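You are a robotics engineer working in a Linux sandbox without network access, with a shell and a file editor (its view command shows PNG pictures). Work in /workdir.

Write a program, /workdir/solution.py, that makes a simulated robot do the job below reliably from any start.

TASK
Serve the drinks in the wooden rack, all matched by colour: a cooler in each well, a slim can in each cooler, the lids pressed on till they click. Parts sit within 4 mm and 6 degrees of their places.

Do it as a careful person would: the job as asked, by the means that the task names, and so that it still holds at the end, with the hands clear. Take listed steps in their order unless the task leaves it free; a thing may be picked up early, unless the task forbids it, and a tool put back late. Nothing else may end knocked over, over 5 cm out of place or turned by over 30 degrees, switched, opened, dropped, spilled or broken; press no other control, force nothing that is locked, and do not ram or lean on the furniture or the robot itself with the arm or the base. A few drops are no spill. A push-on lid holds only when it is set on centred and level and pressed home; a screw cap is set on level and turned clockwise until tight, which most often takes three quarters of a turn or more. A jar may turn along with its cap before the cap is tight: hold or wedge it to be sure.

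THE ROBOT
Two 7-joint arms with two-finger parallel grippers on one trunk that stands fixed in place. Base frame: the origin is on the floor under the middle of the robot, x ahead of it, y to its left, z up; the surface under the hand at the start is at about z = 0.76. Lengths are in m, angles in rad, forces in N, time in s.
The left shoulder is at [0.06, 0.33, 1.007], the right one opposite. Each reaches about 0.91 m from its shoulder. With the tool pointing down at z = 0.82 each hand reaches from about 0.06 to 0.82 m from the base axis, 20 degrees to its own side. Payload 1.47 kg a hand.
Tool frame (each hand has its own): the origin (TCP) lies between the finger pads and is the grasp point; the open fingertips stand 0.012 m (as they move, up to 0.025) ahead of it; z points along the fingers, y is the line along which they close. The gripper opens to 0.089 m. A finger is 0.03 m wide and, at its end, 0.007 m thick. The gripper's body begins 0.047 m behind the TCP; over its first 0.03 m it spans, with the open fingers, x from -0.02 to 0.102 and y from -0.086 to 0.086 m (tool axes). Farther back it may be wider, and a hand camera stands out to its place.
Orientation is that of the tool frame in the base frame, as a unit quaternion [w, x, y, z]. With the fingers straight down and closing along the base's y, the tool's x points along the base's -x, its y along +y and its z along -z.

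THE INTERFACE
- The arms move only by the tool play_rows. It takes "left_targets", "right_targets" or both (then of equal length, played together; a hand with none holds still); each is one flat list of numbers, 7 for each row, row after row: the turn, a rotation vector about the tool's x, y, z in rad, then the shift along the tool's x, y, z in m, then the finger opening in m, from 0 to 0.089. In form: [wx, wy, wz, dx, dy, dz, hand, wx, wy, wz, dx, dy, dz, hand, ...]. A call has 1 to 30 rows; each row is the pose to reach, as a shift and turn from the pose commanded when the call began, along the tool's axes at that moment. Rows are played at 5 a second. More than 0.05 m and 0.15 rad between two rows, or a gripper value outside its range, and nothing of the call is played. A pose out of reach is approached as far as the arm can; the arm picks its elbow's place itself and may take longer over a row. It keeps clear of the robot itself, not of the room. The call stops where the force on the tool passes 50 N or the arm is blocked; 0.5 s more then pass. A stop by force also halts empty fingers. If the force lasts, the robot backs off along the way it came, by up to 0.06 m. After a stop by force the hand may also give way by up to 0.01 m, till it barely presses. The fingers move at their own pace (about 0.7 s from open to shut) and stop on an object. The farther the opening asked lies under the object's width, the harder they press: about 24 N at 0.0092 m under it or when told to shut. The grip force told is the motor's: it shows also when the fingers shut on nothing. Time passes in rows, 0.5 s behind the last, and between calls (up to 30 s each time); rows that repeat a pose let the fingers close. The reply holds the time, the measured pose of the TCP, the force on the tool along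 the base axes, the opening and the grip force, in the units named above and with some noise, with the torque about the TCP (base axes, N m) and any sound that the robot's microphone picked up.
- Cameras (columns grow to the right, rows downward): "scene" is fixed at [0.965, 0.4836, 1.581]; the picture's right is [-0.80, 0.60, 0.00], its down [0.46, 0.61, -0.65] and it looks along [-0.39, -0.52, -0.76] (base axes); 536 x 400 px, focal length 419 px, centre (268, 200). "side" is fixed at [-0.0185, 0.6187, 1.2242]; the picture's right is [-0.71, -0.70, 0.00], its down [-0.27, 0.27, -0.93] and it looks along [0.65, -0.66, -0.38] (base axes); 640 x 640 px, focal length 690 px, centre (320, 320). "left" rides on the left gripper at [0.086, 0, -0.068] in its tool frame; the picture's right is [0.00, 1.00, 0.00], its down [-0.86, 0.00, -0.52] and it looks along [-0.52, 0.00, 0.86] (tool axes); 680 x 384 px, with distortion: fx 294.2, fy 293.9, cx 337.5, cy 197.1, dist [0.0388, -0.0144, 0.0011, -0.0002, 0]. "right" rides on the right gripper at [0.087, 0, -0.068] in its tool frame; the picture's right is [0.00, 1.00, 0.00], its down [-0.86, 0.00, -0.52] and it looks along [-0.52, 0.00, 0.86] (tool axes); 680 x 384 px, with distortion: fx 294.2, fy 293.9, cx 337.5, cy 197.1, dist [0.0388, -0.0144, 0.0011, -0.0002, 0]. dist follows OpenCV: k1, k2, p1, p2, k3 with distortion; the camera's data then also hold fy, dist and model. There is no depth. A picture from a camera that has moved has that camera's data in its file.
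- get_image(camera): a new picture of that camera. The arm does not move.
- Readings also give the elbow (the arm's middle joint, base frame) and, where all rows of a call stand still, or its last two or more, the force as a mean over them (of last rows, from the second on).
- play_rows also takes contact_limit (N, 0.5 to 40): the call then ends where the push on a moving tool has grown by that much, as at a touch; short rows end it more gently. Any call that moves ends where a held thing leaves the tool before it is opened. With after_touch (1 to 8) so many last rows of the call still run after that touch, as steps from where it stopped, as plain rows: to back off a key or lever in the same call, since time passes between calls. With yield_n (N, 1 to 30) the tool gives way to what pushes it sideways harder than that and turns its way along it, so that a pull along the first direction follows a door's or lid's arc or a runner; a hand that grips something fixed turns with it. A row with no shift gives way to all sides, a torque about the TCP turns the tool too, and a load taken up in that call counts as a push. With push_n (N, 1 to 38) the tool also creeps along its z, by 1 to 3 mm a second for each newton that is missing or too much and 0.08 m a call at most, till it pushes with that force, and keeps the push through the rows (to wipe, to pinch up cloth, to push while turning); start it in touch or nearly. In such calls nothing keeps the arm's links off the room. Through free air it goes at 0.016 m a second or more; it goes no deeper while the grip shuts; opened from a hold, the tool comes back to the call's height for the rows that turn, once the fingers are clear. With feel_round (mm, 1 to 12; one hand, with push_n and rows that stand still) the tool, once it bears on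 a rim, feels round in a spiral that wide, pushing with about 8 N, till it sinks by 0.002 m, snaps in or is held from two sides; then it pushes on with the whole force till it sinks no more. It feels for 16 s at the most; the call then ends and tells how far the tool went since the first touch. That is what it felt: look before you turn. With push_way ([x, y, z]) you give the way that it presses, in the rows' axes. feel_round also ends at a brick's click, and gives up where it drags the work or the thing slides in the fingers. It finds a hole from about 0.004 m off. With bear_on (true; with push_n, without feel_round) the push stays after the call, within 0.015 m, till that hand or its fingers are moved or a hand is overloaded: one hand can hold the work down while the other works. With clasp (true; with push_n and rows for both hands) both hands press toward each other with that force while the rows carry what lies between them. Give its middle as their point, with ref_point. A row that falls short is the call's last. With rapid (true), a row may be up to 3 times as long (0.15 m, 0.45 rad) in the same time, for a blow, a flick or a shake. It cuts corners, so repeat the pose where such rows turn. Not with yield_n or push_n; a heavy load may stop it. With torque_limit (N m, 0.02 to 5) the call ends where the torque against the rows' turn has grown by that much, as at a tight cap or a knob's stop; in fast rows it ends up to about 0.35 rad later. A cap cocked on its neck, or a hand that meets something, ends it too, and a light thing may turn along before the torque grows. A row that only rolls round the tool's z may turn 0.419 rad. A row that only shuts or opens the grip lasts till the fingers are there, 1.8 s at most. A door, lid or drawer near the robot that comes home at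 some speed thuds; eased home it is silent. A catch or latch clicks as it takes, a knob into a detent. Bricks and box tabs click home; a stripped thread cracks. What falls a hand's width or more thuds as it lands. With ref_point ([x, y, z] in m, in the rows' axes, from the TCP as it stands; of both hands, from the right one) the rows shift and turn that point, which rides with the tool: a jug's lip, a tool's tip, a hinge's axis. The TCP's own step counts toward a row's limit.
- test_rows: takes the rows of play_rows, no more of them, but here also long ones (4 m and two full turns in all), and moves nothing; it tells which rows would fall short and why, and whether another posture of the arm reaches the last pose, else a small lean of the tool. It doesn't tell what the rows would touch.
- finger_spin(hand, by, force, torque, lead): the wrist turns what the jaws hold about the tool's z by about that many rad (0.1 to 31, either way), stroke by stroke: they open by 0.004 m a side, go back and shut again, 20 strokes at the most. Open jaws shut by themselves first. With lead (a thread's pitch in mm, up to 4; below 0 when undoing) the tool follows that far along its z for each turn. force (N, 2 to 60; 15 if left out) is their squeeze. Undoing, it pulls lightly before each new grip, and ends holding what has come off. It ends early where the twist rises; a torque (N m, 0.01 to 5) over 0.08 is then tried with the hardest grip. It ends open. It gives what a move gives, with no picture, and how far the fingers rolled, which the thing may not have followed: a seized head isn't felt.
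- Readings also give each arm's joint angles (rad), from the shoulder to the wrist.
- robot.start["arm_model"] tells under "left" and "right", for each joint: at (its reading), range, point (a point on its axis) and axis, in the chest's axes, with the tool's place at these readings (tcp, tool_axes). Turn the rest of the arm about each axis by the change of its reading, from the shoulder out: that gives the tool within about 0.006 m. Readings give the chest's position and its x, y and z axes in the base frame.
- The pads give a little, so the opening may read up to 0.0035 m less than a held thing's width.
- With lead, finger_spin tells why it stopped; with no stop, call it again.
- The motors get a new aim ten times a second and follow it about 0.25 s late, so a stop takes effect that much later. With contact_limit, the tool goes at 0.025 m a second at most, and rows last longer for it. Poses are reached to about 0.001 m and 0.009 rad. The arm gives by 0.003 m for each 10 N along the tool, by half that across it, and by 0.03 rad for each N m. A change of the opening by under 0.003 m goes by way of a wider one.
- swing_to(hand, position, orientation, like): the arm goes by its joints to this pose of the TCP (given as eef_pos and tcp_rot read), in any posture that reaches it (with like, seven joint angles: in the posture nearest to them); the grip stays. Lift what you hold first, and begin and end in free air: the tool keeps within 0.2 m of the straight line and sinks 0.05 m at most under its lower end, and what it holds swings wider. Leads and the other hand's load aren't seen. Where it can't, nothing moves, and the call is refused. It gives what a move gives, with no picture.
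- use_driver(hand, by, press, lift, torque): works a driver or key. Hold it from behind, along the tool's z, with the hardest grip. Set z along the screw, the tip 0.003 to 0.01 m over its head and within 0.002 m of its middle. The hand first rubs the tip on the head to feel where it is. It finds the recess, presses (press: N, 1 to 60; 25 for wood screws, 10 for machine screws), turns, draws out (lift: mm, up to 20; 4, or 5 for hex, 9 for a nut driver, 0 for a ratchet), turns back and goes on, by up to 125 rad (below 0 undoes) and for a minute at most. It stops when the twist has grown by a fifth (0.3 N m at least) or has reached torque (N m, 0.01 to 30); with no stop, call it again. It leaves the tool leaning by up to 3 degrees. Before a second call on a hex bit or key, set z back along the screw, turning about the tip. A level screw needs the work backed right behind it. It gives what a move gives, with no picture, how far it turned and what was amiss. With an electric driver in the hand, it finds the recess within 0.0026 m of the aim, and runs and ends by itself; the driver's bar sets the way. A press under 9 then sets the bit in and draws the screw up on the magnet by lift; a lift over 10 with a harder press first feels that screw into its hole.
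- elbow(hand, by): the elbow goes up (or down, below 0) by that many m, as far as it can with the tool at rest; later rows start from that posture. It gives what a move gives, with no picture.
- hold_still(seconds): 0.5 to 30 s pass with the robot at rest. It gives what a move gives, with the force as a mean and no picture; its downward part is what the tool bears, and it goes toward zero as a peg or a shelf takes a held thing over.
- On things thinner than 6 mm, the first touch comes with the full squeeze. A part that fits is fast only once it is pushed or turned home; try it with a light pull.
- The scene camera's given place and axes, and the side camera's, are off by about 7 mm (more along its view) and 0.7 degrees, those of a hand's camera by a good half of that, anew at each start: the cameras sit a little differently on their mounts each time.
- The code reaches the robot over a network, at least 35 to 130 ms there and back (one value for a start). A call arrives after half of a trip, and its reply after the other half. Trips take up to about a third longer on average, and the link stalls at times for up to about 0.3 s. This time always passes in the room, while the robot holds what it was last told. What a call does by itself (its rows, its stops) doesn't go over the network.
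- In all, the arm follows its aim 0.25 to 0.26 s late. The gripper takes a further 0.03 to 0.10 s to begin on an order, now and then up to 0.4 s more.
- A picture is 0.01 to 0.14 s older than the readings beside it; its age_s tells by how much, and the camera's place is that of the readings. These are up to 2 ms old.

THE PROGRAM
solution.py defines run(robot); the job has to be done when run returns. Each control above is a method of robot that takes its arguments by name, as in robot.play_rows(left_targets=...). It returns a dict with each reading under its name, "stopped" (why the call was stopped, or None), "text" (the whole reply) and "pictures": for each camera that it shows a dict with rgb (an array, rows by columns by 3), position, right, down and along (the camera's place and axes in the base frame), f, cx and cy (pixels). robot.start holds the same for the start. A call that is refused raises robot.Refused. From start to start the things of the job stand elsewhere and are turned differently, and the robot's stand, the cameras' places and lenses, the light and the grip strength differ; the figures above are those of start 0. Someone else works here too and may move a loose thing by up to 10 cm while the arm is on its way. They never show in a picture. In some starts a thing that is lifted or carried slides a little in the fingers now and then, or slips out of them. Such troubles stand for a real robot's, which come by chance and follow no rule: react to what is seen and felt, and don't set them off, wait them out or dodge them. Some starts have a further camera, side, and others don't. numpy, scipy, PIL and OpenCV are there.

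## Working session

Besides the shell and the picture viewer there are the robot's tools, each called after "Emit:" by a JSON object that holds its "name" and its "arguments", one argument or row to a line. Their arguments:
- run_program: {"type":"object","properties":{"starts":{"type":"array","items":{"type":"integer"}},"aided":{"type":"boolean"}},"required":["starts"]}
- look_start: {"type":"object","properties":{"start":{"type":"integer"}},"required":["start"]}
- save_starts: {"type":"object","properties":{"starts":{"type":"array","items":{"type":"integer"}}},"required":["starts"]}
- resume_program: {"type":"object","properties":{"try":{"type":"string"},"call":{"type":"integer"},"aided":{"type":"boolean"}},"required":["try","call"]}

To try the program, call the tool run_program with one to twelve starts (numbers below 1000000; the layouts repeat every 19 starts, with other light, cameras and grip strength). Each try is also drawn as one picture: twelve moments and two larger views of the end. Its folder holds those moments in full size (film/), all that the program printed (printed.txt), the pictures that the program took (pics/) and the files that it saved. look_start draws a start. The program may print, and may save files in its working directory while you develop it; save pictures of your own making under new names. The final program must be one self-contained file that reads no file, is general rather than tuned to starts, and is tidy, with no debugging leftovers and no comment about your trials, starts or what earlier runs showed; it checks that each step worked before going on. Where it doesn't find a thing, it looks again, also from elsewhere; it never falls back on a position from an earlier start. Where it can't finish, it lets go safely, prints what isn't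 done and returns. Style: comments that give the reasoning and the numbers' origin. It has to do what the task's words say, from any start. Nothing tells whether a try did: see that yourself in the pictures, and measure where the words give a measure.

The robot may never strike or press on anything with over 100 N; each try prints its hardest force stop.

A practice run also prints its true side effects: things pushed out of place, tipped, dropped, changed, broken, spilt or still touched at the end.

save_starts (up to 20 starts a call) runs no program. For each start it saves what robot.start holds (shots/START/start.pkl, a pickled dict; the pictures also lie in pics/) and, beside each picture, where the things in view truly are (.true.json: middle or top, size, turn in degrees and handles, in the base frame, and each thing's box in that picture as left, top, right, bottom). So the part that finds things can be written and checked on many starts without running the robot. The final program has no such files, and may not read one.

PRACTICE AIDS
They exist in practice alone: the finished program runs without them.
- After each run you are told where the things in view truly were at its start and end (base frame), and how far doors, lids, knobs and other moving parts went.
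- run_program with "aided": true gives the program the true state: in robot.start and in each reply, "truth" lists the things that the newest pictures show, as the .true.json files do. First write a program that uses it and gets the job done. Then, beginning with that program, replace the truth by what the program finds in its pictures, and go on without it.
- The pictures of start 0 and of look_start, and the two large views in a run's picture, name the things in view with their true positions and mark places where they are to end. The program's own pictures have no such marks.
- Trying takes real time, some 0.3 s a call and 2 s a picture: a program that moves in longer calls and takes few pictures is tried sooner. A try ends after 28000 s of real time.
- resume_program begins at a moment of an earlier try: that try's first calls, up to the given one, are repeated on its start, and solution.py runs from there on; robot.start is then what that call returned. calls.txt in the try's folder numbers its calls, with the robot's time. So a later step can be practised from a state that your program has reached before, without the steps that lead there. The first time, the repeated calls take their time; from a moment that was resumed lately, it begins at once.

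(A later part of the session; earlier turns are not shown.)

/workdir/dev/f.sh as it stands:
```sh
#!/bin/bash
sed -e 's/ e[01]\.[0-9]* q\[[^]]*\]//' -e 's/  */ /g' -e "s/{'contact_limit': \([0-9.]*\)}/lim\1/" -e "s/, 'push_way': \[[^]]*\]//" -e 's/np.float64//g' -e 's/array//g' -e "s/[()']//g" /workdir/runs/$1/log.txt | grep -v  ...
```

```bash
cd /workdir; for r in runs/020_*; do echo == $r; grep -E "^DROP|^TROUBLE|Traceback" $r/log.txt | sed -e 's/  */ /g' -e 's/\.\([] ]\)/\1/g' | cut -c1-260; done
```

```text
== runs/020_start300
DROP blue cooler 12 17 foot [ 724.1 -173.9 829.5] -> blue cooler [ 730 -131 838] tilt 0 pic 25
DROP green cooler 13 23 foot [678.6 124.8 944.6] -> green cooler [669 180 809] tilt 0 pic 35
DROP red cooler 18 28 foot [616.7 70.8 944.6] -> red cooler [614 63 809] tilt 0 pic 40
DROP yellow cooler 4 27 foot [747 114.3 869.4] -> yellow cooler [747 116 809] tilt 0 pic 50
TROUBLE the red cooler does not show where it should be
TROUBLE the red cooler does not show where it should be
TROUBLE the red cooler does not show where it should be
TROUBLE the red cooler does not show where it should be
TROUBLE the red cooler does not show where it should be
TROUBLE the red cooler does not show where it should be
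DROP blue can 15 24 foot [ 639.8 -147 912.4] -> blue can [ 251 -113 45] tilt 110 pic 76
DROP green can 20 25 foot [ 734 -104 947.7] -> green can [591 -69 804] tilt 108 pic 81
DROP yellow can 11 29 foot [581.6 128.3 947.6] -> yellow can [663 114 792] tilt 90 pic 86
== runs/020_start301
DROP green cooler 4 28 foot [641 161.9 862.7] -> green cooler [652 158 809] tilt 0 pic 25
DROP blue cooler 12 18 foot [ 719.2 -208.8 829.3] -> blue cooler [ 729 -158 838] tilt 0 pic 30
TROUBLE the red cooler does not show where it should be
DROP red cooler 15 25 foot [630.2 31.1 944.2] -> red cooler [624 78 943] tilt 0 pic 47
DROP yellow cooler 8 27 foot [712 60 934.5] -> yellow cooler [718 79 809] tilt 0 pic 57
DROP blue can 9 29 foot [640.5 71.8 947.8] -> blue can [702 125 802] tilt 79 pic 67
DROP green can 22 25 foot [ 749.9 -173.8 947.4] -> green can [ 778 -192 863] tilt 28; blue cooler [ 792 -241 823] tilt 13 pic 72
DROP red can 12 18 foot [ 638.2 -122.6 911.8] -> red can [ 521 -211 787] tilt 90 pic 77
DROP yellow can 19 26 foot [ 607.8 -193.2 912.8] -> yellow can [ 601 -159 827] tilt 0 pic 82
DROP yellow lid 4 33 foot [733 252 865.8] -> red lid [735 164 778] tilt 11; yellow lid [747 242 773] tilt 0 pic 92
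== runs/020_start302
DROP green cooler 13 25 foot [666.1 129 944.2] -> green cooler [664 172 809] tilt 0 pic 25
DROP red cooler 8 25 foot [563.2 205 943 ] -> red cooler [568 191 809] tilt 0 pic 30
DROP yellow cooler 10 24 foot [735.1 85.4 924 ] -> yellow cooler [757 118 809] tilt 0 pic 46
TROUBLE the left hand was at the end of its reach
DROP blue cooler 4 23 foot [873 23 870.7] -> blue cooler [904 105 790] tilt 90 pic 60
DROP green can 16 22 foot [706.6 -83.4 912.1] -> red can [609 61 792] tilt 90; yellow can [487 176 791] tilt 96; green can [771 58 792] tilt 90 pic 65
== runs/020_start303
DROP blue cooler 12 18 foot [ 723.6 -157.2 830.1] -> blue cooler [ 716 -104 838] tilt 0 pic 25
TROUBLE the green cooler does not show where it should be
DROP red cooler 17 26 foot [610.9 38.3 944.8] -> red cooler [593 50 916] tilt 54 pic 37
DROP green cooler 15 24 foot [690.9 68 944 ] -> green cooler [732 25 796] tilt 87 pic 42
DROP yellow cooler 3 23 foot [863 42.8 839.5] -> yellow cooler [905 113 790] tilt 90 pic 47
DROP blue can 21 29 foot [ 712 -127 948.9] -> red can [641 113 792] tilt 90; blue can [764 67 794] tilt 93 pic 52
== runs/020_start304
TROUBLE the blue cooler does not show where it should be
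DROP green cooler 14 24 foot [667.1 107 944.6] -> green cooler [649 228 795] tilt 90 pic 27
DROP red cooler 14 26 foot [576.1 115.4 944.3] -> red cooler [ 702 -1168 30] tilt 90 pic 32
DROP blue cooler 15 21 foot [ 718.9 -164.8 879.6] -> blue cooler [ 720 -140 838] tilt 0 pic 37
DROP yellow cooler 20 28 foot [613.1 -95.7 944.1] -> yellow cooler [ 565 -115 789] tilt 90 pic 47
DROP blue can 12 29 foot [647.7 95.8 947.2] -> blue can [659 199 792] tilt 90 pic 52
== runs/020_start305
DROP blue cooler 10 17 foot [ 731.5 -127.4 840.1] -> blue cooler [737 -83 838] tilt 0 pic 25
DROP green cooler 15 23 foot [694.3 71.6 944.5] -> yellow cooler [759 106 809] tilt 0; green cooler [602 321 798] tilt 87; green lid [550 298 773] tilt 0; blue lid [659 305 773] tilt 0 pic 35
DROP red cooler 18 28 foot [604.9 6.8 944.7] -> red cooler [620 69 809] tilt 0 pic 40
DROP yellow cooler 5 19 foot [744.6 77.7 823.6] -> yellow cooler [752 95 809] tilt 0 pic 45
TROUBLE the red cooler does not show where it should be
TROUBLE the red cooler does not show where it should be
TROUBLE the red cooler does not show where it should be
TROUBLE the red cooler does not show where it should be
TROUBLE the red cooler does not show where it should be
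TROUBLE the red cooler does not show where it should be
DROP blue can 15 26 foot [696.3 -38.2 912.2] -> blue can [711 85 792] tilt 90 pic 72
DROP yellow can 14 25 foot [513.4 -87.9 912.9] -> yellow can [ 512 -158 787] tilt 90 pic 77
```

```bash
cd /workdir; dev/f.sh 020_start302 | grep -B16 "end of its reach" | cut -c1-330; echo; dev/f.sh 020_start300 | grep -B12 -m1 "TROUBLE" | cut -c1-250; python3 dev/an.py 01[0127] | tr '|' '\n' | grep -E "==|slid|lost" | cut -c1-200 | awk '/^==/{r=$2;next}{print r,$0}'
```

```text
138 L 8 t286 [ 679.4 -152.6 1023.2] az-53 t42.0 F [ 1.2 0. -0.4] g59.5/23 [left hand out of reach, approached as far as the arm can: row 4 row 4: joint 1 at its end 1 is at the shoulder; short by 0.005 m and 0.0 rad] [yellow cooler rel [-0.7 0. 11.8] tilt 0]
139 L 4 t286 [ 680.1 -153.4 1023.2] az-53 t42.0 F [-0.5 -0.6 -0.2] g59.5/22 [left hand out of reach, approached as far as the arm can: row 1 row 1: joint 1 at its end 1 is at the shoulder; short by 0.015 m and 0.0 rad] [yellow cooler rel [-0.4 0.2 11.8] tilt 0]
140 R 0 t288 [ 359.6 -379.2 1140.6] az0 t17.1 F [ 0.6 0.3 -0.7] g88.9/0 {seconds: 1.0} 
141 L 14 t289 [ 681.1 -151.4 1028. ] az-53 t41.9 F [-0.5 0.1 -0.6] g59.5/23 [left hand out of reach, approached as far as the arm can: row 1 row 1: joint 1 at its end 1 is at the shoulder; short by 0.009 m and 0.0 rad] [yellow cooler rel [-0.4 0.2 12. ] tilt 0]
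142 L 14 t290 [ 681.2 -151.5 1031.7] az-53 t42.1 F [ 0.4 -0.2 -1.5] g59.5/23 [left hand out of reach, approached as far as the arm can: row 1 row 1: joint 1 at its end 1 is at the shoulder; short by 0.008 m and 0.0 rad] [yellow cooler rel [-0.5 0.1 11.3] tilt 0]
143 R 0 t292 [ 359.6 -379.3 1140.6] az0 t17.1 F [0.1 0.9 0.7] g88.9/0 {seconds: 1.0} 
144 L 20 t293 [ 681.4 -149.9 1036.4] az-53 t42.1 F [-0.2 0.1 -0.5] g59.5/23 [left hand out of reach, approached as far as the arm can: row 1 row 1: joint 1 at its end 1 is at the shoulder; short by 0.01 m and 0.0 rad] [yellow cooler rel [-0.4 1. 11.6] tilt 0]
145 L 20 t294 [ 681.2 -149.2 1040.4] az-53 t42.1 F [-0.5 -0.1 -1. ] g59.5/23 [left hand out of reach, approached as far as the arm can: row 1 row 1: joint 1 at its end 1 is at the shoulder; short by 0.009 m and 0.0 rad] [yellow cooler rel [-0.3 -0. 11.6] tilt 0]
146 R 0 t295 [ 359.6 -379.3 1140.6] az0 t17.1 F [-0.3 0.3 -0.4] g88.9/0 {seconds: 1.0} 
147 L 18 t296 [ 681.5 -148.9 1043.3] az-53 t42.1 F [-0.8 -0.3 -0.8] g59.5/22 [left hand out of reach, approached as far as the arm can: row 1 row 1: joint 1 at its end 1 is at the shoulder; short by 0.013 m and 0.0 rad] [yellow cooler rel [-0.2 -0.5 11.7] tilt 0]
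148 L 18 t297 [ 681.9 -148.8 1046.8] az-53 t42.1 F [ 0.1 -0.2 -0.4] g59.5/23 [left hand out of reach, approached as far as the arm can: row 1 row 1: joint 1 at its end 1 is at the shoulder; short by 0.011 m and 0.0 rad] [yellow cooler rel [-0.6 0.6 12.2] tilt 0]
149 R 0 t298 [ 359.6 -379.3 1140.6] az0 t17.1 F [-0.7 0.1 -0.9] g88.9/0 {seconds: 1.0} 
150 L 29 t305 [ 681.2 -150.2 902.3] az-53 t42.4 F [ 0.2 -0.2 -0.9] g59.5/23 lim3 [yellow cooler rel [-0.3 -0. 11.7] tilt 1]
151 L 29 t307 [ 680.9 -150.3 870.5] az-53 t42.4 F [0.7 0. 0. ] g59.5/23 lim3 TOUCH [yellow cooler rel [-0.2 0.3 11.5] tilt 0]
152 L 1 t308 [ 679.9 -150.4 870.6] az-53 t42.4 F [-0.1 -0.1 -0.3] g74.8/0 [yellow cooler rel [-0.3 0.3 11.4] tilt 0]
153 L 13 t313 [ 679.8 -151.4 974.6] az-53 t42.5 F [-0.2 0. 0.5] g74.8/0 lim8 
TROUBLE the left hand was at the end of its reach

171 pic 60 right
measure can, blue moved, [-0.4, 0.1], err, [ 0.6, -0.9], size -1.7 sup 1.00
pick cooler, red right tilt 0 cost 14.8 True
172 R 12 t387 [552.1 73.4 972.7] az-9 t17.2 F [ 0.2 0.3 -0.2] g67.3/0 
173 pic 61 right
measure cooler, red moved, [ 0.3, -0.9], err, [ 0.3, -0.9], size -0.6 sup 0.86
174 R 7 t389 [613.8 62.6 973.2] az-10 t0.2 F [0.8 0.1 1.8] g75.2/0 
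175 R 11 t393 [614.4 62.4 893. ] az-10 t0.3 F [-0.2 0. 0.3] g75.2/0 lim5 [red cooler rel [ -0.5 0.5 -40. ] tilt 0]
176 pic 62 right
177 R 0 t394 [614.2 62.6 893.1] az-10 t0.3 F [-0.1 -1.1 -0.2] g75.2/0 {seconds: 1.0} [red cooler rel [ -0.3 0.4 -40.1] tilt 0]
178 R 1 t395 [614.2 62.6 893.1] az-10 t0.3 F [-0.3 0. 0.5] g75.2/0 [red cooler rel [ -0.3 0.4 -40.1] tilt 0]
179 R 11 t399 [614.8 62.1 974.1] az-10 t-0.1 F [ 0.6 -0.2 0.2] g74.6/0 lim8 
TROUBLE the red cooler does not show where it should be
011_start100  yca r10 slid@220[0,-1,-11,0] i11 
011_start100  yli l-9 aside slid@308[-1,1,-5,1] 
011_start101  yca r10 THUD !the right hand lost what it held. 
011_start102  bco r47 slid@111[2,0,-29,3] i49 FEEL i48 FEEL i37 slid@123[-3,0,1,-2] !the blue cooler did not go home. found 14 [] 
011_start102  bco r10 slid@194[0,0,-3,1] i18 FEEL i3 
011_start103  rco r10 slid@136[-2,0,-5,0] i5 
011_start103  bca r20 !the right hand lost what it held. 
011_start104  rco r10 slid@73[-1,1,-7,1] i22 FEEL i7 
011_start104  gco r20 slid@91[-1,1,-4,1] i3 
011_start104  yco r20 slid@168[-1,0,-8,3] i22 FEEL i7 
011_start105  yco r20 i15 slid@113[-2,-3,1,4] FEEL 
011_start105  bli r23 i4 slid@218[0,0,0,3] PUSH FEEL SNAP 
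011_start107  yco r28 i14 slid@113[1,2,1,3] FEEL 
011_start107  bli r37 slid@236[0,1,0,6] slid@237[0,-1,0,-5] PUSH SNAP 
011_start108  gco r28 i14 slid@95[-2,-1,0,3] FEEL 
011_start109  bli r37 slid@296[0,0,-5,1] SNAP i5 
012_start111  gli r23 slid@265[0,-1,0,7] i3 slid@266[1,1,0,-5] PUSH SNAP 
012_start112  gli r23 slid@199[0,0,0,3] i4 PUSH SNAP !the right hand fell short of its goal. 
012_start113  rco l20 slid@94[0,0,-3,2] i4 
012_start113  yco l42 i15 slid@113[-3,-1,0,2] FEEL 
012_start114  bco r20 i17 slid@61[-1,-1,3,1] FEEL 
012_start116  gca r20 slid@126[-1,0,-5,0] i6 
012_start116  bli r30 slid@212[0,0,-4,1] SNAP i4 
012_start116  yli l37 slid@253[-1,0,1,7] i3 slid@254[1,0,-1,-5] PUSH SNAP !the left hand fell short of its goal. !All four drinks are served.
012_start117  yco r20 i14 slid@150[-1,1,0,3] FEEL !no hand can get at the blue cooler. 
012_start118  rco l10 slid@75[1,0,-11,1] i11 
012_start118  gli l23 slid@199[1,0,-3,0] SNAP 
012_start118  rli l8 slid@218[0,1,-5,1] SNAP i5 
017_start200  gco r20 slid@56[-1,0,-20,2] i20 FEEL i19 slid@63[4,-1,1,2] FEEL i20 slid@67[-2,2,-5,-2] !the green cooler did not go home. 
017_start204  rco r10 slid@73[0,-1,-12,0] i12 slid@78[-2,0,0,3] FEEL i13 FEEL i11 slid@82[2,0,1,-3] !the red cooler did not go home. 
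017_start204  rco r10 slid@203[-2,0,-6,1] i6 
017_start204  rca r10 slid@305[-1,1,-5,0] i5 
017_start204  rli l30 slid@359[-3,0,-1,1] SNAP 
017_start208  bli r16 slid@271[0,0,0,3] i4 PUSH SNAP !All four drinks are served.
```

```bash
cd /workdir; ls dev src dev/src 2>/dev/null | head -100; cat dev/build.sh; wc -l dev/src/* src/* 2>/dev/null
```

```text
dev:
a.png
an.py
atgrip.pkl
atgrip.py
b.png
build.sh
ed.py
f.sh
final_016.py
geom.py
inhand.pkl
inhand.py
kin0.py
layouts.py
lg.sh
lib0.py
lib1.py
load.py
m0.png
m1.png
m_drop.py
m_ins.py
m_push.py
m_survey.py
mont.py
sc117_0.pkl
sc117_24.pkl
sc117_61.pkl
src_v012
stats.py
summ.py
t1.py
t10.py
t11.py
t12.py
t13.py
t14.py
t15.py
t16.py
t17.py
t18.py
t2.py
t3.py
t4.py
t5.py
t6.py
t7.py
t8.py
t9.py
wrap.py

src:
a_head.py
b_grip.py
c_see.py
d_fit.py
d_outline.py
e_scene.py
f_plan.py
g_arm.py
z_job.py
#!/bin/bash
# build.sh [final | main-file]
cd /workdir
if [ "$1" = final ]; then cat src/[a-z]_*.py | grep -v '#DEV' > solution.py
elif [ -n "$1" ]; then cat src/[a-z]_*.py $1 dev/wrap.py > solution.py
else cat src/[a-z]_*.py dev/wrap.py > solution.py; fi
python3 -m py_compile solution.py && wc -l solution.py
   91 src/a_head.py
  107 src/b_grip.py
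  124 src/c_see.py
  131 src/d_fit.py
   47 src/d_outline.py
  206 src/e_scene.py
  183 src/f_plan.py
  157 src/g_arm.py
  287 src/z_job.py
 1333 total
```

```bash
cd /workdir; cp dev/final_016.py solution.py; cat src/a_head.py src/b_grip.py src/c_see.py
```

```text
"""Serve four drinks in the rack: coolers into wells, cans into coolers, lids onto cans.

Every part is an upright cylinder, so it is found as a level circle in the hand cameras'
pictures. Units are metres, radians and newtons; places are in the base frame.
"""
import collections
import contextlib
import copy
import itertools
from dataclasses import dataclass

import cv2
import numpy as np
from scipy import ndimage
from scipy.optimize import least_squares
from scipy.spatial.transform import Rotation

UP = np.array([0.0, 0.0, 1.0])
COLOURS = ("red", "yellow", "green", "blue")
SIDE = {"left": 1.0, "right": -1.0}
TABLE = 0.76


@dataclass(frozen=True)
class Shape:
    radius: float
    height: float
    seated: float       # its top above the rack's, once it is in its place
    edges: tuple        # radii of the circles that show on the top, outermost first
    wall: float = 0.0   # a thin rim shows as a bright line of this width
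    bevel: float = 0.0  # the outermost circle lies this far under the top
    taper: float = 0.0  # the wall begins this far above the foot


# The set's dimensions, in the order of stacking. Wells are 20 mm deep, a cooler's floor is
# 5 mm thick, and a lid that has clicked overlaps its can by 5 mm.
SHAPES = {
    "well": Shape(0.0390, 0.034, 0.000, (0.0390, 0.0315)),
    "cooler": Shape(0.0305, 0.088, 0.068, (0.0303, 0.0281), wall=0.0022),
    "can": Shape(0.0265, 0.134, 0.119, (0.0249,), taper=0.005),
    "lid": Shape(0.0280, 0.016, 0.130, (0.0278,), bevel=0.0022),
}
RACK = TABLE + SHAPES["well"].height
BELOW = {"cooler": "well", "can": "cooler", "lid": "can"}


class Trouble(Exception):
    """A step did not work out; the message tells what was seen or felt."""


def name(key):
    return f"{key[1]} {key[0]}"


def turn(vector):
    return Rotation.from_rotvec(vector).as_matrix()


def turn_between(a, b):
    """The rotation vector, in a's axes, that takes orientation a to b."""
    return Rotation.from_matrix(a.T @ b).as_rotvec()


def norm(v):
    return np.linalg.norm(v, axis=-1)


def unit(v):
    return v / np.maximum(norm(v), 1e-9)[..., None]


def across(v, axis):
    """The part of v at right angles to a unit axis."""
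    return v - (v * axis).sum(-1, keepdims=True) * axis


def level(azimuth):
    """Horizontal unit vectors."""
    return np.stack([np.cos(azimuth), np.sin(azimuth), np.zeros_like(azimuth)], axis=-1)


def apart(a, b):
    """Distance as seen from above."""
    return norm(a[..., :2] - b[..., :2])


def at_height(point, z):
    """A copy of a point or pose with another z."""
    point = np.array(point, float)
    point[..., 2] = z
    return point


# ---------------------------------------------------------------- the arm's shape
# A pose is (x, y, z, azimuth, tilt): the fingers lean from straight down toward the azimuth
# and close along a level line. The camera is on the outer, upper side.

OPEN = 0.089
CAMERA = np.array([0.0865, 0.0, -0.068])
CAMERA_AXES = np.array([[0, 1, 0], [-0.85536, 0, -0.51803], [-0.51803, 0, 0.85536]])
PAD = 0.015                                  # half a finger's width
UPPER_ARM, FOREARM = 0.2977, 0.3512          # joint to joint, from the robot's arm model


def tool_rotation(pose):
    out, tilt = level(pose[..., 3]), pose[..., 4, None]
    x = np.cos(tilt) * out + np.sin(tilt) * UP
    z = np.sin(tilt) * out - np.cos(tilt) * UP
    return np.stack([x, np.cross(z, x), z], axis=-1)


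def shifted(pose, shift):
    return pose + np.append(shift, (0, 0))


def camera_offset(pose):
    return tool_rotation(pose) @ CAMERA


def finger_tip(opening):
    """How far the fingertips stand ahead of the TCP: they ride on 55 mm parallel links."""
    return np.sqrt(0.055 ** 2 - (opening / 2 - 0.009) ** 2) - 0.030


def finger_outline(opening):
    """The outer side of one finger, from its tip to the knuckle, as (y, z) in tool axes."""
    half, tip = opening / 2, finger_tip(opening)
    knuckle = (np.interp(opening, (0.0, 0.07, OPEN), (0.054, 0.082, 0.086)),
               np.interp(opening, (0.0, 0.07, OPEN), (-0.038, -0.056, -0.066)))
    return np.array([(half, tip), (half + 0.007, tip), (half + 0.0135, tip - 0.011),
                     (half + 0.0135, tip - 0.040), (half + 0.020, tip - 0.047), knuckle])


def finger_points(opening):
    outline = finger_outline(opening)
    side = np.vstack([outline, (outline[2:-1] + outline[3:]) / 2, outline[-1] - (0, 0.012)])
    return np.array([(x, sign * y, z) for x in (-PAD, 0, PAD) for sign in (-1, 1) for y, z in side])


def slab(xs, half_width, z):
    return [(x, y, z) for x in xs for y in np.linspace(-half_width, half_width, 5)]


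# The rigid parts of the hand, as measured on its pictures: palm, housing, the plug block on
# the lower side, and the camera with its bracket.
BODY_POINTS = np.array(
    slab((-0.02, 0, 0.02), 0.03, -0.047) + slab((-0.025, 0.025), 0.052, -0.075)
    + slab((-0.0375, 0.0375), 0.052, -0.115) + slab((-0.0375, 0.0375), 0.055, -0.16)
    + slab((-0.056, -0.04), 0.022, -0.081) + slab((-0.056,), 0.022, -0.121)
    + slab((0.072,), 0.018, -0.074) + slab((0.1,), 0.018, -0.058) + slab((0.107,), 0.018, -0.085))
WRIST_RADIUS = 0.048


def shoulder(hand):
    return np.array([0.06, 0.33 * SIDE[hand], 1.007])


def wrist_joints(hand, pose):
    """Where the tool's axis meets the wrist link, and that link's other end."""
    along = tool_rotation(pose)[..., 2]
    heel = pose[..., :3] - 0.2468 * along
    return heel, heel - 0.076 * unit(across(heel - shoulder(hand), along))


def spare_reach(hand, pose):
    return UPPER_ARM + FOREARM - norm(wrist_joints(hand, pose)[1] - shoulder(hand))


def pulled_in(hand, pose, spare=0.006):
    """The pose, drawn level toward the shoulder till it is in reach. A straight elbow is slow."""
    pose = np.array(pose, float)
    for _ in range(4):
        inward = unit(across(shoulder(hand) - wrist_joints(hand, pose)[1], UP))
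        pose[..., :3] += np.maximum(spare - spare_reach(hand, pose), 0)[..., None] * inward
    return pose


def forearm_line(hand, pose, lift=1.0, offset=0.0):
    """From the wrist back along the forearm, with the elbow `lift` of the way up."""
    back = shoulder(hand) - wrist_joints(hand, pose)[1]
    span = norm(back)
    cosine = (FOREARM ** 2 + span ** 2 - UPPER_ARM ** 2) / (2 * FOREARM * span)
    rise = (lift * np.arccos(np.clip(cosine, -1, 1)) + offset)[..., None]
    return np.cos(rise) * unit(back) + np.sin(rise) * unit(across(UP, unit(back)))


def arm_centres(hand, pose):
    """Centres of balls that cover wrist and forearm; the elbow may stay half way down."""
    heel, wrist = wrist_joints(hand, pose)
    along, back = tool_rotation(pose)[..., 2], forearm_line(hand, pose, lift=0.5)
    return np.stack([heel + 0.07 * along, heel + 0.035 * along, heel, (heel + wrist) / 2]
                    + [wrist + k * back for k in np.arange(0, 0.25, 0.04)], axis=-2)


def wrist_bend(hand, pose):
    """Near zero the wrist is singular. The forearm's roll axis is 0.22 rad off its length."""
    roll_axis = -forearm_line(hand, pose, offset=0.22)
    return np.arccos(np.clip((roll_axis * tool_rotation(pose)[..., 2]).sum(-1), -1, 1))


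# ---------------------------------------------------------------- pictures

GREY, DARK, OTHER, UNSEEN = 4, 5, 6, 7


def colour_labels(rgb):
    """Per pixel: an index into COLOURS, GREY, DARK or OTHER."""
    hue, saturation, value = cv2.split(cv2.cvtColor(rgb / np.float32(255), cv2.COLOR_RGB2HSV))
    labels = np.full(hue.shape, OTHER, np.uint8)
    labels[saturation < 0.42] = GREY
    # Wood and tiles have hues of 20 to 30 degrees, between red and yellow. Yellow in deep shade
    # comes close to that, but is fully saturated. In glare the strong channels clip: colours
    # pale, and yellow goes to 60 degrees.
    glare = (value > 0.9) & (saturation > 0.25)
    labels[((hue < 16) | (hue > 335)) & ((saturation > 0.5) | (glare & (hue < 11)))] = 0
    labels[(hue < 72) & (((hue > 34) & (saturation > 0.55)) | ((hue > 28) & (saturation > 0.94))
                         | ((hue > 48) & glare))] = 1
    labels[(hue > 76) & (hue < 170) & (saturation > 0.22)] = 2
    labels[(hue > 195) & (hue < 275) & (saturation > 0.2)] = 3
    labels[value < 0.05] = DARK
    return labels


class View:
    """A hand camera's picture. `mount` is the camera's error (turn, shift), shared by all its pictures.

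    The camera's place is worked out from the tool's reading rather than taken from the picture:
    the two differ by about a millimetre, and it is the tool that has to meet the part.
    """

    def __init__(self, picture, mount, tool_position, tool_axes, opening):
        self.mount = mount
        self.given_position = tool_position + tool_axes @ CAMERA
        self.given_axes = CAMERA_AXES @ tool_axes.T
        self.focal = np.array([picture["f"], picture.get("fy", picture["f"])])
        self.middle = np.array([picture["cx"], picture["cy"]])
        self.dist = np.array(picture.get("dist", np.zeros(5)), float)
        rgb = np.asarray(picture["rgb"], np.float32)
        self.soft = cv2.GaussianBlur(rgb, (0, 0), 0.6)
        # The square root lifts the hand's shadow without blowing up the grain as a log would.
        self.tone = 16 * np.sqrt(self.soft + 4)
        self.labels = colour_labels(cv2.GaussianBlur(rgb, (0, 0), 0.9))
        self.usable = np.zeros(self.labels.shape, np.uint8)
        self.usable[3:-2, 2:-2] = 1
        outline = finger_outline(opening)
        root = (opening / 2 - 0.002, outline[4, 1])
        for part, side in itertools.product((outline[:4], outline[3:]), (-1, 1)):
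            corners = [(x, side * y, z) for x in (-0.016, 0.016) for y, z in (*part, root)]
            self.hide(tool_position + np.array(corners) @ tool_axes.T, margin=6)

    @property
    def axes(self):
        return turn(self.mount[:3]) @ self.given_axes

    @property
    def position(self):
        return self.given_position + self.mount[3:] @ self.given_axes

    def hide(self, points, margin=4):
        """Takes the convex hull of these points out of use."""
        hull = cv2.convexHull(np.clip(self.project(points), -2000, 2000).astype(np.int32))
        cv2.fillConvexPoly(self.usable, hull, 0)
        cv2.polylines(self.usable, [hull], True, 0, 2 * margin)

    def project(self, points):
        local = (points - self.position) @ self.axes.T
        depth = np.maximum(local[..., 2], 1e-3)
        x, y = local[..., 0] / depth, local[..., 1] / depth
        k1, k2, p1, p2, k3 = self.dist
        r2 = np.minimum(x * x + y * y, 2.2)      # the lens model folds back past the corners
        gain = 1 + r2 * (k1 + r2 * (k2 + r2 * k3))
        u = x * gain + 2 * p1 * x * y + p2 * (r2 + 2 * x * x)
        v = y * gain + p1 * (r2 + 2 * y * y) + 2 * p2 * x * y
        return np.stack([u, v], axis=-1) * self.focal + self.middle

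    def sample(self, image, pixels, blend=True, outside=0):
        grid = np.clip(pixels, -1e4, 1e4).astype(np.float32)
        grid = grid.reshape(-1, pixels.shape[-2], 2)
        values = cv2.remap(image, grid, None, cv2.INTER_LINEAR if blend else cv2.INTER_NEAREST,
                           borderValue=outside)
        return values.reshape(pixels.shape[:-1] + image.shape[2:])

    def labels_at(self, points):
        pixels = self.project(points)
        labels = self.sample(self.labels, pixels, False, UNSEEN)
        return np.where(self.sample(self.usable, pixels, False) > 0, labels, UNSEEN)

    def pixel_size(self, point):
        return max((point - self.position) @ self.axes[2], 0.03) / self.focal[0]


def ground_grid(low, high, step):
    x, y = np.meshgrid(np.arange(low[0], high[0], step), np.arange(low[1], high[1], step),
                       indexing="ij")
    return np.stack([x, y, np.zeros_like(x)], axis=-1)


def edge_field(image, blur, grain):
    """Per pixel, an edge's normal as (cos, sin) of twice its angle, so that its sign drops out.

    All edges well above the grain have length 1 and so count alike.
    """
    image = cv2.GaussianBlur(image, (0, 0), blur) if blur else image
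    gx, gy = (cv2.Sobel(image, cv2.CV_32F, dx, 1 - dx, scale=1 / 8) for dx in (1, 0))
    xx, yy, xy = (gx * gx).sum(-1), (gy * gy).sum(-1), (gx * gy).sum(-1)
    return np.stack([xx - yy, 2 * xy], axis=-1) / (xx + yy + grain ** 2)[..., None]


def circle_scores(view, grid, z, radii):
    """For each cell: how much of a level circle round it runs along edges (1 = all of it)."""
    step = grid[1, 0, 0] - grid[0, 0, 0]
    pixels = view.project(grid + z * UP)
    coarse = step / view.pixel_size(at_height(view.position, z))
    tone = cv2.GaussianBlur(view.tone, (0, 0), 0.4 * coarse) if coarse > 1.5 else view.tone
    seen = cv2.erode(view.sample(view.usable, pixels, False), np.ones((3, 3)))
    field = edge_field(view.sample(tone, pixels), 0, 6.0) * seen[..., None]
    span = np.arange(-int(radii[0] / step) - 2, int(radii[0] / step) + 3) * step
    u, v = np.meshgrid(span, span)
    ring = sum(np.exp(-0.5 * ((np.hypot(u, v) - r) / (0.45 * step)) ** 2) for r in radii)
    angle = 2 * np.arctan2(v, u)
    return sum(cv2.filter2D(field[..., k], -1, ring / ring.sum() * wave(angle))
               for k, wave in enumerate((np.cos, np.sin)))
```

```bash
cd /workdir; cat src/d_fit.py src/d_outline.py src/e_scene.py
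```

```text
# ---------------------------------------------------------------- circles

@dataclass
class Sighting:
    """A circle as one picture shows it: where the ray to its middle meets the assumed level."""
    view: View
    centre: np.ndarray
    scale: float        # seen size over true size; above 1 it stands higher than assumed
    support: float      # the share of the circle that has an edge on it

    def __post_init__(self):
        self.ray = self.view.axes @ (self.centre - self.view.position)

    def centre_at(self, z):
        ray = self.ray @ self.view.axes
        return self.view.position + ray * (z - self.view.position[2]) / ray[2]

    def height_by_size(self):
        eye = self.view.position[2]
        return eye - (eye - self.centre[2]) / self.scale


def line_offsets(view, points, normals, reach, width=0.0):
    """Seeks an edge across each point, or with a width a bright line: (offset, strength)."""
    steps = np.linspace(-1, 1, 13) * reach
    size = view.pixel_size(points.mean(axis=0))
    lines = points[:, None] + steps[None, :, None] * normals[:, None]
    half = max(0.85 * width, 1.7 * size if width else 0.6 * size) * normals[:, None]
    inner, on, outer = (view.sample(view.soft, view.project(lines + k * half)) for k in (-1, 0, 1))
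    if width:
        response = (on - (inner + outer) / 2).max(axis=-1)
        contrast = 2 * np.minimum((on - inner).max(axis=-1), (on - outer).max(axis=-1))
    else:
        response = contrast = np.linalg.norm(outer - inner, axis=-1)
    peak = (response[:, 1:-1] >= response[:, :-2]) & (response[:, 1:-1] > response[:, 2:])
    best = 1 + np.argmax(response[:, 1:-1] * peak * np.exp(-(steps[1:-1] / reach) ** 2), axis=1)
    rows = np.arange(len(points))
    before, top, after = (response[rows, best + k] for k in (-1, 0, 1))
    shift = 0.5 * (before - after) / np.minimum(before - 2 * top + after, -1e-6)
    seen = view.sample(view.usable, view.project(lines), False).all(axis=1)
    # Grain grows with the root of the brightness.
    strength = 8 * contrast[rows, best] / np.sqrt(on[rows, best].mean(axis=-1) + 10)
    return (steps[best] + np.clip(shift, -1, 1) * (steps[1] - steps[0]),
            strength * (seen & peak[rows, best - 1]))


def sight(view, kind, guess, reach):
    """Finds this kind's top within `reach` of the guess and fits it to a fraction of a pixel."""
    shape = SHAPES[kind]
    if (guess - view.position) @ view.axes[2] < 0.04:
        return None
    size = view.pixel_size(guess)
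    step = max(0.001, size)
    span = shape.radius + reach + 5 * step
    grid = ground_grid(guess[:2] - span, guess[:2] + span, step)
    scores = circle_scores(view, grid, guess[2], shape.edges)
    scores[np.linalg.norm(grid[..., :2] - guess[:2], axis=-1) > reach + step] = -1
    cell = np.unravel_index(scores.argmax(), scores.shape)
    if scores[cell] < 0.25:
        return None
    centre, true_radius = grid[cell] + guess[2] * UP, shape.edges[0] - shape.wall / 2
    radius = true_radius
    normals = level(np.linspace(0, 2 * np.pi, 120, endpoint=False))
    design = np.column_stack([normals[:, :2], np.ones(len(normals))])
    for window in (max(2.5 * size, 0.002), 2.5 * size, 2 * size, 2 * size):
        offset, strength = line_offsets(view, centre + radius * normals, normals, window, shape.wall)
        trust = np.clip((strength - 2.5) / 8, 0, 1)
        change = np.zeros(3)
        for tolerance in (2.0, 1.0, 0.5, 0.4):
            miss = (offset - design @ change) / size
            weight = trust / (1 + (miss / tolerance) ** 2) ** 2
            # The damping holds the size where only an arc shows.
            change = np.linalg.solve(design.T @ (design * weight[:, None]) + np.diag([0.1, 0.1, 2]),
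                                     design.T @ (weight * offset) - [0, 0, 2 * (radius - true_radius)])
        centre = centre + [change[0], change[1], 0]
        radius += change[2]
    return Sighting(view, centre, radius / true_radius, np.mean((strength > 4) & (np.abs(miss) < 0.9)))


def ray_misses(sighting, point):
    """By how many pixels a point lies off the sighting's ray."""
    view = sighting.view
    local = view.axes @ (point - view.position)
    return (local[:2] / local[2] - sighting.ray[:2] / sighting.ray[2]) * view.focal


def triangulate(sightings, guess, height_spread):
    def misses(point):
        return np.concatenate([ray_misses(s, point) * s.support ** 2 for s in sightings]
                              + [[0.3 * (point[2] - guess[2]) / height_spread]])
    return least_squares(misses, guess, loss="cauchy", f_scale=0.7, x_scale=0.001).x


def track(views, kind, guess, reach):
    """One circle in several pictures: its middle, and the sightings that agree on it."""
    sightings = [sight(view, kind, guess, reach) for view in views]
    sightings = [s for s in sightings if s and s.support > 0.7 and abs(s.scale - 1) < 0.1]
    return (triangulate(sightings, guess, 0.01) if sightings else guess), sightings


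def calibrate(mounts, tracks):
    """Solves for the hand cameras' mounting errors. tracks: (kind, middle, sightings)."""
    spread = np.tile([0.007] * 3 + [0.004] * 3, len(mounts))      # as the cameras are specified
    seen = [(i, s) for i, (_, _, sightings) in enumerate(tracks) for s in sightings]
    index = np.array([i for i, _ in seen])
    camera = np.array([[s.view.mount is mount for mount in mounts].index(True) for _, s in seen])
    given_axes = np.array([s.view.given_axes for _, s in seen])
    given_position = np.array([s.view.given_position for _, s in seen])
    flat = np.array([s.ray[:2] / s.ray[2] for _, s in seen])
    weight = np.array([s.view.focal * s.support ** 2 for _, s in seen])
    wells = np.array([kind == "well" for kind, _, _ in tracks])
    count = len(spread)

    def misses(values):
        errors, points = values[:count].reshape(-1, 6)[camera], values[count:].reshape(-1, 3)
        local = np.einsum("nij,nj->ni", given_axes, points[index] - given_position) - errors[:, 3:]
        local = Rotation.from_rotvec(errors[:, :3]).apply(local)
        # Views from above tell little of a common error in height: the rack's top settles it.
        rack = (points[wells, 2] - RACK) / 0.002
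        pixels = ((local[:, :2] / local[:, 2:] - flat) * weight).ravel()
        # Past a third of a pixel a miss counts less and less.
        pixels = np.sign(pixels) * tolerance * np.sqrt(np.log1p((pixels / tolerance) ** 2))
        return np.concatenate([pixels, 0.2 * values[:count] / spread, rack])

    values = np.concatenate(list(mounts) + [point for _, point, _ in tracks])
    for tolerance in (2.0, 0.3):
        values = least_squares(misses, values, x_scale=0.001, max_nfev=25).x
    for mount, errors in zip(mounts, values[:count].reshape(-1, 6)):
        mount[:] = errors


def edge_support(view, lines, shown=True):
    """The share of a drawing that runs along edges. Each line has the shape (drawings, points, 3)."""
    lines = [view.project(line) for line in lines]
    pixels = np.hstack(lines)
    u, v = np.moveaxis(unit(np.hstack([np.gradient(line, axis=1) for line in lines])), -1, 0)
    seen = (view.sample(view.usable, pixels, False) > 0) & shown
    straight, slanted = np.moveaxis(view.sample(edge_field(view.tone, 1.0, 4.0), pixels), -1, 0)
    return (seen * ((v * v - u * u) * straight - 2 * u * v * slanted)).sum(axis=1) / (seen.sum(axis=1) + 5)


def outline_scores(view, kind, tops, axes):
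    """For each pose of a part, the share of its rim, sides and foot that runs along edges."""
    shape = SHAPES[kind]
    tops, axes = tops[:, None], axes[:, None]
    toward = across(view.position - tops, axes)
    front, side = unit(toward), np.cross(axes, unit(toward))
    facing = np.arccos(np.minimum(shape.radius / norm(toward), 1))      # half the wall that shows

    def on_wall(radius, angle, drop):
        ring = np.cos(angle)[..., None] * front + np.sin(angle)[..., None] * side
        return tops + radius * ring - np.reshape(drop, (-1, 1)) * axes

    down = np.linspace(0.2, 0.85, int(shape.height / 0.012) + 2) * shape.height
    lines = [on_wall(shape.edges[0], np.linspace(0, 2 * np.pi, 48), shape.bevel),
             on_wall(shape.radius, facing * np.linspace(-1, 1, 20), shape.height - shape.taper),
             on_wall(shape.radius, facing, down), on_wall(shape.radius, -facing, down)]
    return edge_support(view, lines, (facing > 0.5) | (np.arange(68 + 2 * len(down)) < 48))


def round_about(top, step):
    """Level places within 3 mm of a top."""
    return at_height(ground_grid(top[:2] - 0.003, top[:2] + 0.0031, step), top[2]).reshape(-1, 3)


def stands_at(view, kind, top):
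    """Whether a part stands at this place. Near the lens its outline tells best."""
    tops = round_about(top, 0.001)
    return outline_scores(view, kind, tops, np.tile(UP, (len(tops), 1))).max() > 0.45


def held_height(view, kind, top):
    """The height of a held part's rim, which may have slid down from `top` by up to 35 mm."""
    tops = np.vstack([round_about(top - slid * UP, 0.0005) for slid in np.arange(0, 0.036, 0.001)])
    ring = level(np.linspace(0, 2 * np.pi, 96))
    return tops[edge_support(view, [tops[:, None] + r * ring for r in SHAPES[kind].edges]).argmax(), 2]


# ---------------------------------------------------------------- the scene

AREA = np.array([[0.25, -0.60], [1.10, 0.70]])       # all of the table that a hand can reach
CELL = 0.005


def colour_shares(views, kind, top):
    """Of the pixels on a thing's coloured surface, the share that each colour has."""
    labels = []
    for view in views:
        toward = view.position - top
        if kind == "can":
            # The band under its shoulder is the last to be hidden by its neighbours.
            if norm(toward[:2]) < 0.3 * toward[2]:
                continue
            ring = 0.0265 * level(np.arctan2(toward[1], toward[0]) + np.linspace(-0.8, 0.8, 9))
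            points = np.array([ring - drop * UP for drop in (0.024, 0.029, 0.034)])
        else:
            radii = {"well": (0.034, 0.036), "cooler": (0.025, 0.029), "lid": (0.01, 0.023)}[kind]
            points = np.array([r * level(np.linspace(0, 6, 16)) for r in radii])
        labels.extend(view.labels_at(top + points).ravel())
    counts = np.bincount(np.array(labels, int), minlength=UNSEEN + 1)
    return counts[:len(COLOURS)] / max(counts[:UNSEEN].sum(), 1)


def candidates(views, kind, z):
    """Places at this height where several pictures show this kind's circle, the best first."""
    grid = ground_grid(*AREA, 0.002)
    # Spreading each score by a cell allows for errors of mounting and height; chance edges
    # score under 0.3.
    votes = sum(np.maximum(cv2.dilate(circle_scores(view, grid, z, SHAPES[kind].edges),
                                      np.ones((3, 3))) - 0.3, 0) for view in views)
    votes = ndimage.gaussian_filter(votes, 0.7)
    peaks = (votes == ndimage.maximum_filter(votes, 15)) & (votes > 0.7)
    return at_height(grid[peaks][np.argsort(-votes[peaks])[:8]], z)


def loose_level(kind):
    """The height of the circle on a thing that stands on the table or on the 5 mm tray."""
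    return TABLE + SHAPES[kind].height - SHAPES[kind].bevel + (0 if kind == "well" else 0.003)


def calibrate_on(views, mounts):
    """Any clear circle will do for this, whatever it belongs to. Returns whether there were enough."""
    tracks = [(kind, *track(views, kind, guess, 0.008)) for kind in SHAPES
              for guess in candidates(views, kind, loose_level(kind))[:4]]
    tracks = [(kind, point, sightings) for kind, point, sightings in tracks
              if len(sightings) >= 4 and abs(point[2] - loose_level(kind)) < 0.02]
    if len(tracks) >= 4:
        calibrate(mounts, tracks)
    return len(tracks) >= 4


def find_things(views):
    """The middle of each upright thing's top, by (kind, colour)."""
    tops, scores = {}, {}
    for kind, shape in SHAPES.items():
        for z in sorted({loose_level(kind), RACK + shape.seated - shape.bevel}):
            for guess in candidates(views, kind, z):
                point, sightings = track(views, kind, guess, 0.005)
                sightings = [s for s in sightings if norm(ray_misses(s, point)) < 1]
                if len(sightings) < 2 or abs(point[2] - z) > 0.008:
                    continue
                scale = np.median([s.scale * (s.view.position[2] - point[2])
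                                   / (s.view.position[2] - s.centre[2]) for s in sightings])
                # The floor of a well or a cooler looks like a lid.
                if abs(scale - 1) > 0.04 or (kind == "lid" and z < RACK and any(
                        apart(point, top) < 0.03 for key, top in tops.items() if key[0] != "lid")):
                    continue
                top = point + shape.bevel * UP
                shares = colour_shares(views, kind, top)
                key, score = (kind, COLOURS[shares.argmax()]), len(sightings) * shares.max()
                if shares.max() > max(0.25, 0.6 * shares.sum()) and score > scores.get(key, 0):
                    tops[key], scores[key] = top, score
    # A part at its final height hides the one that it sits on.
    for kind, colour in itertools.product(reversed(BELOW), COLOURS):
        top = tops.get((kind, colour))
        if top is not None and abs(top[2] - RACK - SHAPES[kind].seated) < 0.007:
            tops.setdefault((BELOW[kind], colour), at_height(top, RACK + SHAPES[BELOW[kind]].seated))
    return tops


def stereo_points(a, b, focal=230.0, size=480):
    """The surface points that two pictures share, up to 0.19 m above the table."""
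    base = norm(b.position - a.position)
    right = unit(b.position - a.position)
    along = unit(across(-UP, right))
    depth = a.position[2] - TABLE
    least = int(focal * base / (depth + 0.03))
    count = 16 * int(np.ceil((focal * base / (depth - 0.19) - least) / 16))
    u, v = np.meshgrid(np.arange(size + least + count), np.arange(size))
    rays = np.stack([(u - size / 2 - least - count) / focal, (v - size / 2) / focal, np.ones(u.shape)], -1)
    rays = rays @ np.array([right, np.cross(along, right), along])
    images, masks = [], []
    for view in (a, b):
        pixels = view.project(view.position + rays)
        images.append(np.clip(view.sample(view.tone, pixels), 0, 255).astype(np.uint8))
        masks.append(cv2.erode(view.sample(view.usable, pixels, False), np.ones((7, 7))) > 0)
    # P1 and P2 are OpenCV's advice for 5 x 5 blocks in three channels.
    matcher = cv2.StereoSGBM_create(least, count, 5, P1=600, P2=2400, disp12MaxDiff=1, preFilterCap=31,
                                    uniquenessRatio=12, speckleWindowSize=80, speckleRange=1)
    shift = matcher.compute(*images) / 16
    good = (shift > least) & masks[0] & masks[1][v, np.maximum(u - shift, 0).astype(int)]
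    return a.position + rays[good] * (focal * base / shift[good])[:, None]


def height_map(views):
    """The top surface over each cell (NaN where none shows), and whether it can be trusted."""
    low = np.append(AREA[0], TABLE - 3.5 * CELL)
    shape = (*ground_grid(*AREA, CELL).shape[:2], 42)
    levels = low[2] + (np.arange(shape[2]) + 0.5) * CELL

    def filled(points):
        cells = np.floor((points - low) / CELL + (0.5, 0.5, 0)).astype(int)
        hit = np.zeros(shape, bool)
        hit[tuple(cells[((cells >= 0) & (cells < shape)).all(axis=1)].T)] = True
        return hit

    votes, passes = np.zeros((2, *shape), np.float32)
    for a, b in itertools.combinations(views, 2):
        if 0.05 < apart(a.position, b.position) < 0.19:
            points = stereo_points(a, b)
            votes += filled(points)
            # Whatever was seen, the way to it is empty up to its last 20 mm.
            rays = points[::5] - a.position
            shares = (levels[:, None] - a.position[2]) / rays[:, 2]
            passes += filled(a.position + (shares[..., None] * rays)[levels[:, None] > points[::5, 2] + 0.02])
    # Depth is no sharper than three layers. A surface needs two votes, and as many as there
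    # are pairs that see through it.
    near, moment = (ndimage.convolve1d(values, np.ones(3), axis=2, mode="constant")
                    for values in (votes, votes * levels))
    solid = (near >= np.maximum(2, passes)) & (near >= ndimage.maximum_filter1d(near, 5, axis=2))
    layer = (solid * np.arange(shape[2])).argmax(axis=2)[..., None]
    near, moment = (np.take_along_axis(values, layer, axis=2)[..., 0] for values in (near, moment))
    heights = np.where(solid.any(axis=2), moment / np.maximum(near, 1), np.nan)
    # The hand's moving shadow gives false matches in mid-air. A real thing gets more votes
    # than they do, or hides the table under it.
    return heights, (near >= 4) | (votes[..., levels < TABLE + 0.01].sum(axis=2) == 0)


class Scene:
    """The parts as cylinders, and everything else as a height map."""

    def __init__(self, tops, heights, trusted):
        self.tops = tops
        self.grid = ground_grid(*AREA, CELL)
        # Smoothed over 45 mm, stereo tells the table from the tray's floor 5 mm above it.
        bare = np.abs(ndimage.median_filter(np.nan_to_num(heights), 9) - TABLE) < 0.0045
        self.bare_radius = ndimage.distance_transform_edt(bare, CELL)
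        clutter = np.nan_to_num(heights, nan=TABLE)
        for (kind, _), top in tops.items():
            # Stereo smears a thing's outline by up to 18 mm.
            mine = apart(self.grid, top) < SHAPES[kind].radius + 0.018
            clutter[mine] = np.minimum(clutter[mine], RACK if self.in_rack(top) else TABLE)
        # False matches come as small specks; what is as low as the tray is left to touch.
        clutter = ndimage.median_filter(clutter, 3)
        blobs, _ = ndimage.label(clutter > TABLE + 0.018)
        real = (blobs > 0) & (np.bincount(blobs.ravel(), trusted.ravel())[blobs] >= 20)
        self.clutter = np.where(real, clutter, 0)
        layers = TABLE + CELL * np.arange(50)
        self.distances = ndimage.distance_transform_edt(layers > self.clutter[..., None], CELL)

    def without(self, key):
        scene = copy.copy(self)
        scene.tops = {other: top for other, top in self.tops.items() if other != key}
        return scene

    def in_rack(self, point):
        return any(apart(point, top) < 0.02 for (kind, _), top in self.tops.items() if kind == "well")

    def seat(self, kind, colour):
        """Where this part's top is to be: over the middle of the one below it."""
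        return at_height(self.tops[BELOW[kind], colour], RACK + SHAPES[kind].seated)

    def is_placed(self, kind, colour):
        if (kind, colour) not in self.tops or (BELOW[kind], colour) not in self.tops:
            return False
        # Only its seat holds a part at this height. Sideways, the rack may have been nudged
        # since the part below was last seen.
        top, seat = self.tops[kind, colour], self.seat(kind, colour)
        return apart(top, seat) < 0.01 and abs(top[2] - seat[2]) < 0.0035

    def clearance(self, points, skip=()):
        """The distance from each point to the nearest thing."""
        cells = np.rint((points - np.append(AREA[0], TABLE)) / CELL).astype(int)
        inside = np.clip(cells, 0, np.array(self.distances.shape) - 1)
        gap = self.distances[inside[..., 0], inside[..., 1], inside[..., 2]] + CELL * norm(cells - inside)
        for key, top in self.tops.items():
            if key not in skip:
                beside, above = apart(points, top) - SHAPES[key[0]].radius, points[..., 2] - top[2]
                gap = np.minimum(gap, np.where((beside > 0) & (above > 0), np.hypot(beside, above),
                                               np.maximum(beside, above)))
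        return gap

    def free_spots(self, count):
        """Places on the bare table, 5 cm apart; those first that both hands reach with ease."""
        spots = at_height(self.grid[::2, ::2][self.bare_radius[::2, ::2] > 0.04], TABLE)
        room = self.clearance(spots + 0.01 * UP)
        strain = np.max([np.abs(apart(spots, shoulder(hand)) - 0.55) for hand in SIDE], axis=0)
        chosen = []
        for spot in spots[room > 0.06][np.argsort((strain - 0.8 * np.minimum(room, 0.12))[room > 0.06])]:
            if len(chosen) < count and all(apart(spot, other) > 0.05 for other in chosen):
                chosen.append(spot)
        return chosen
```

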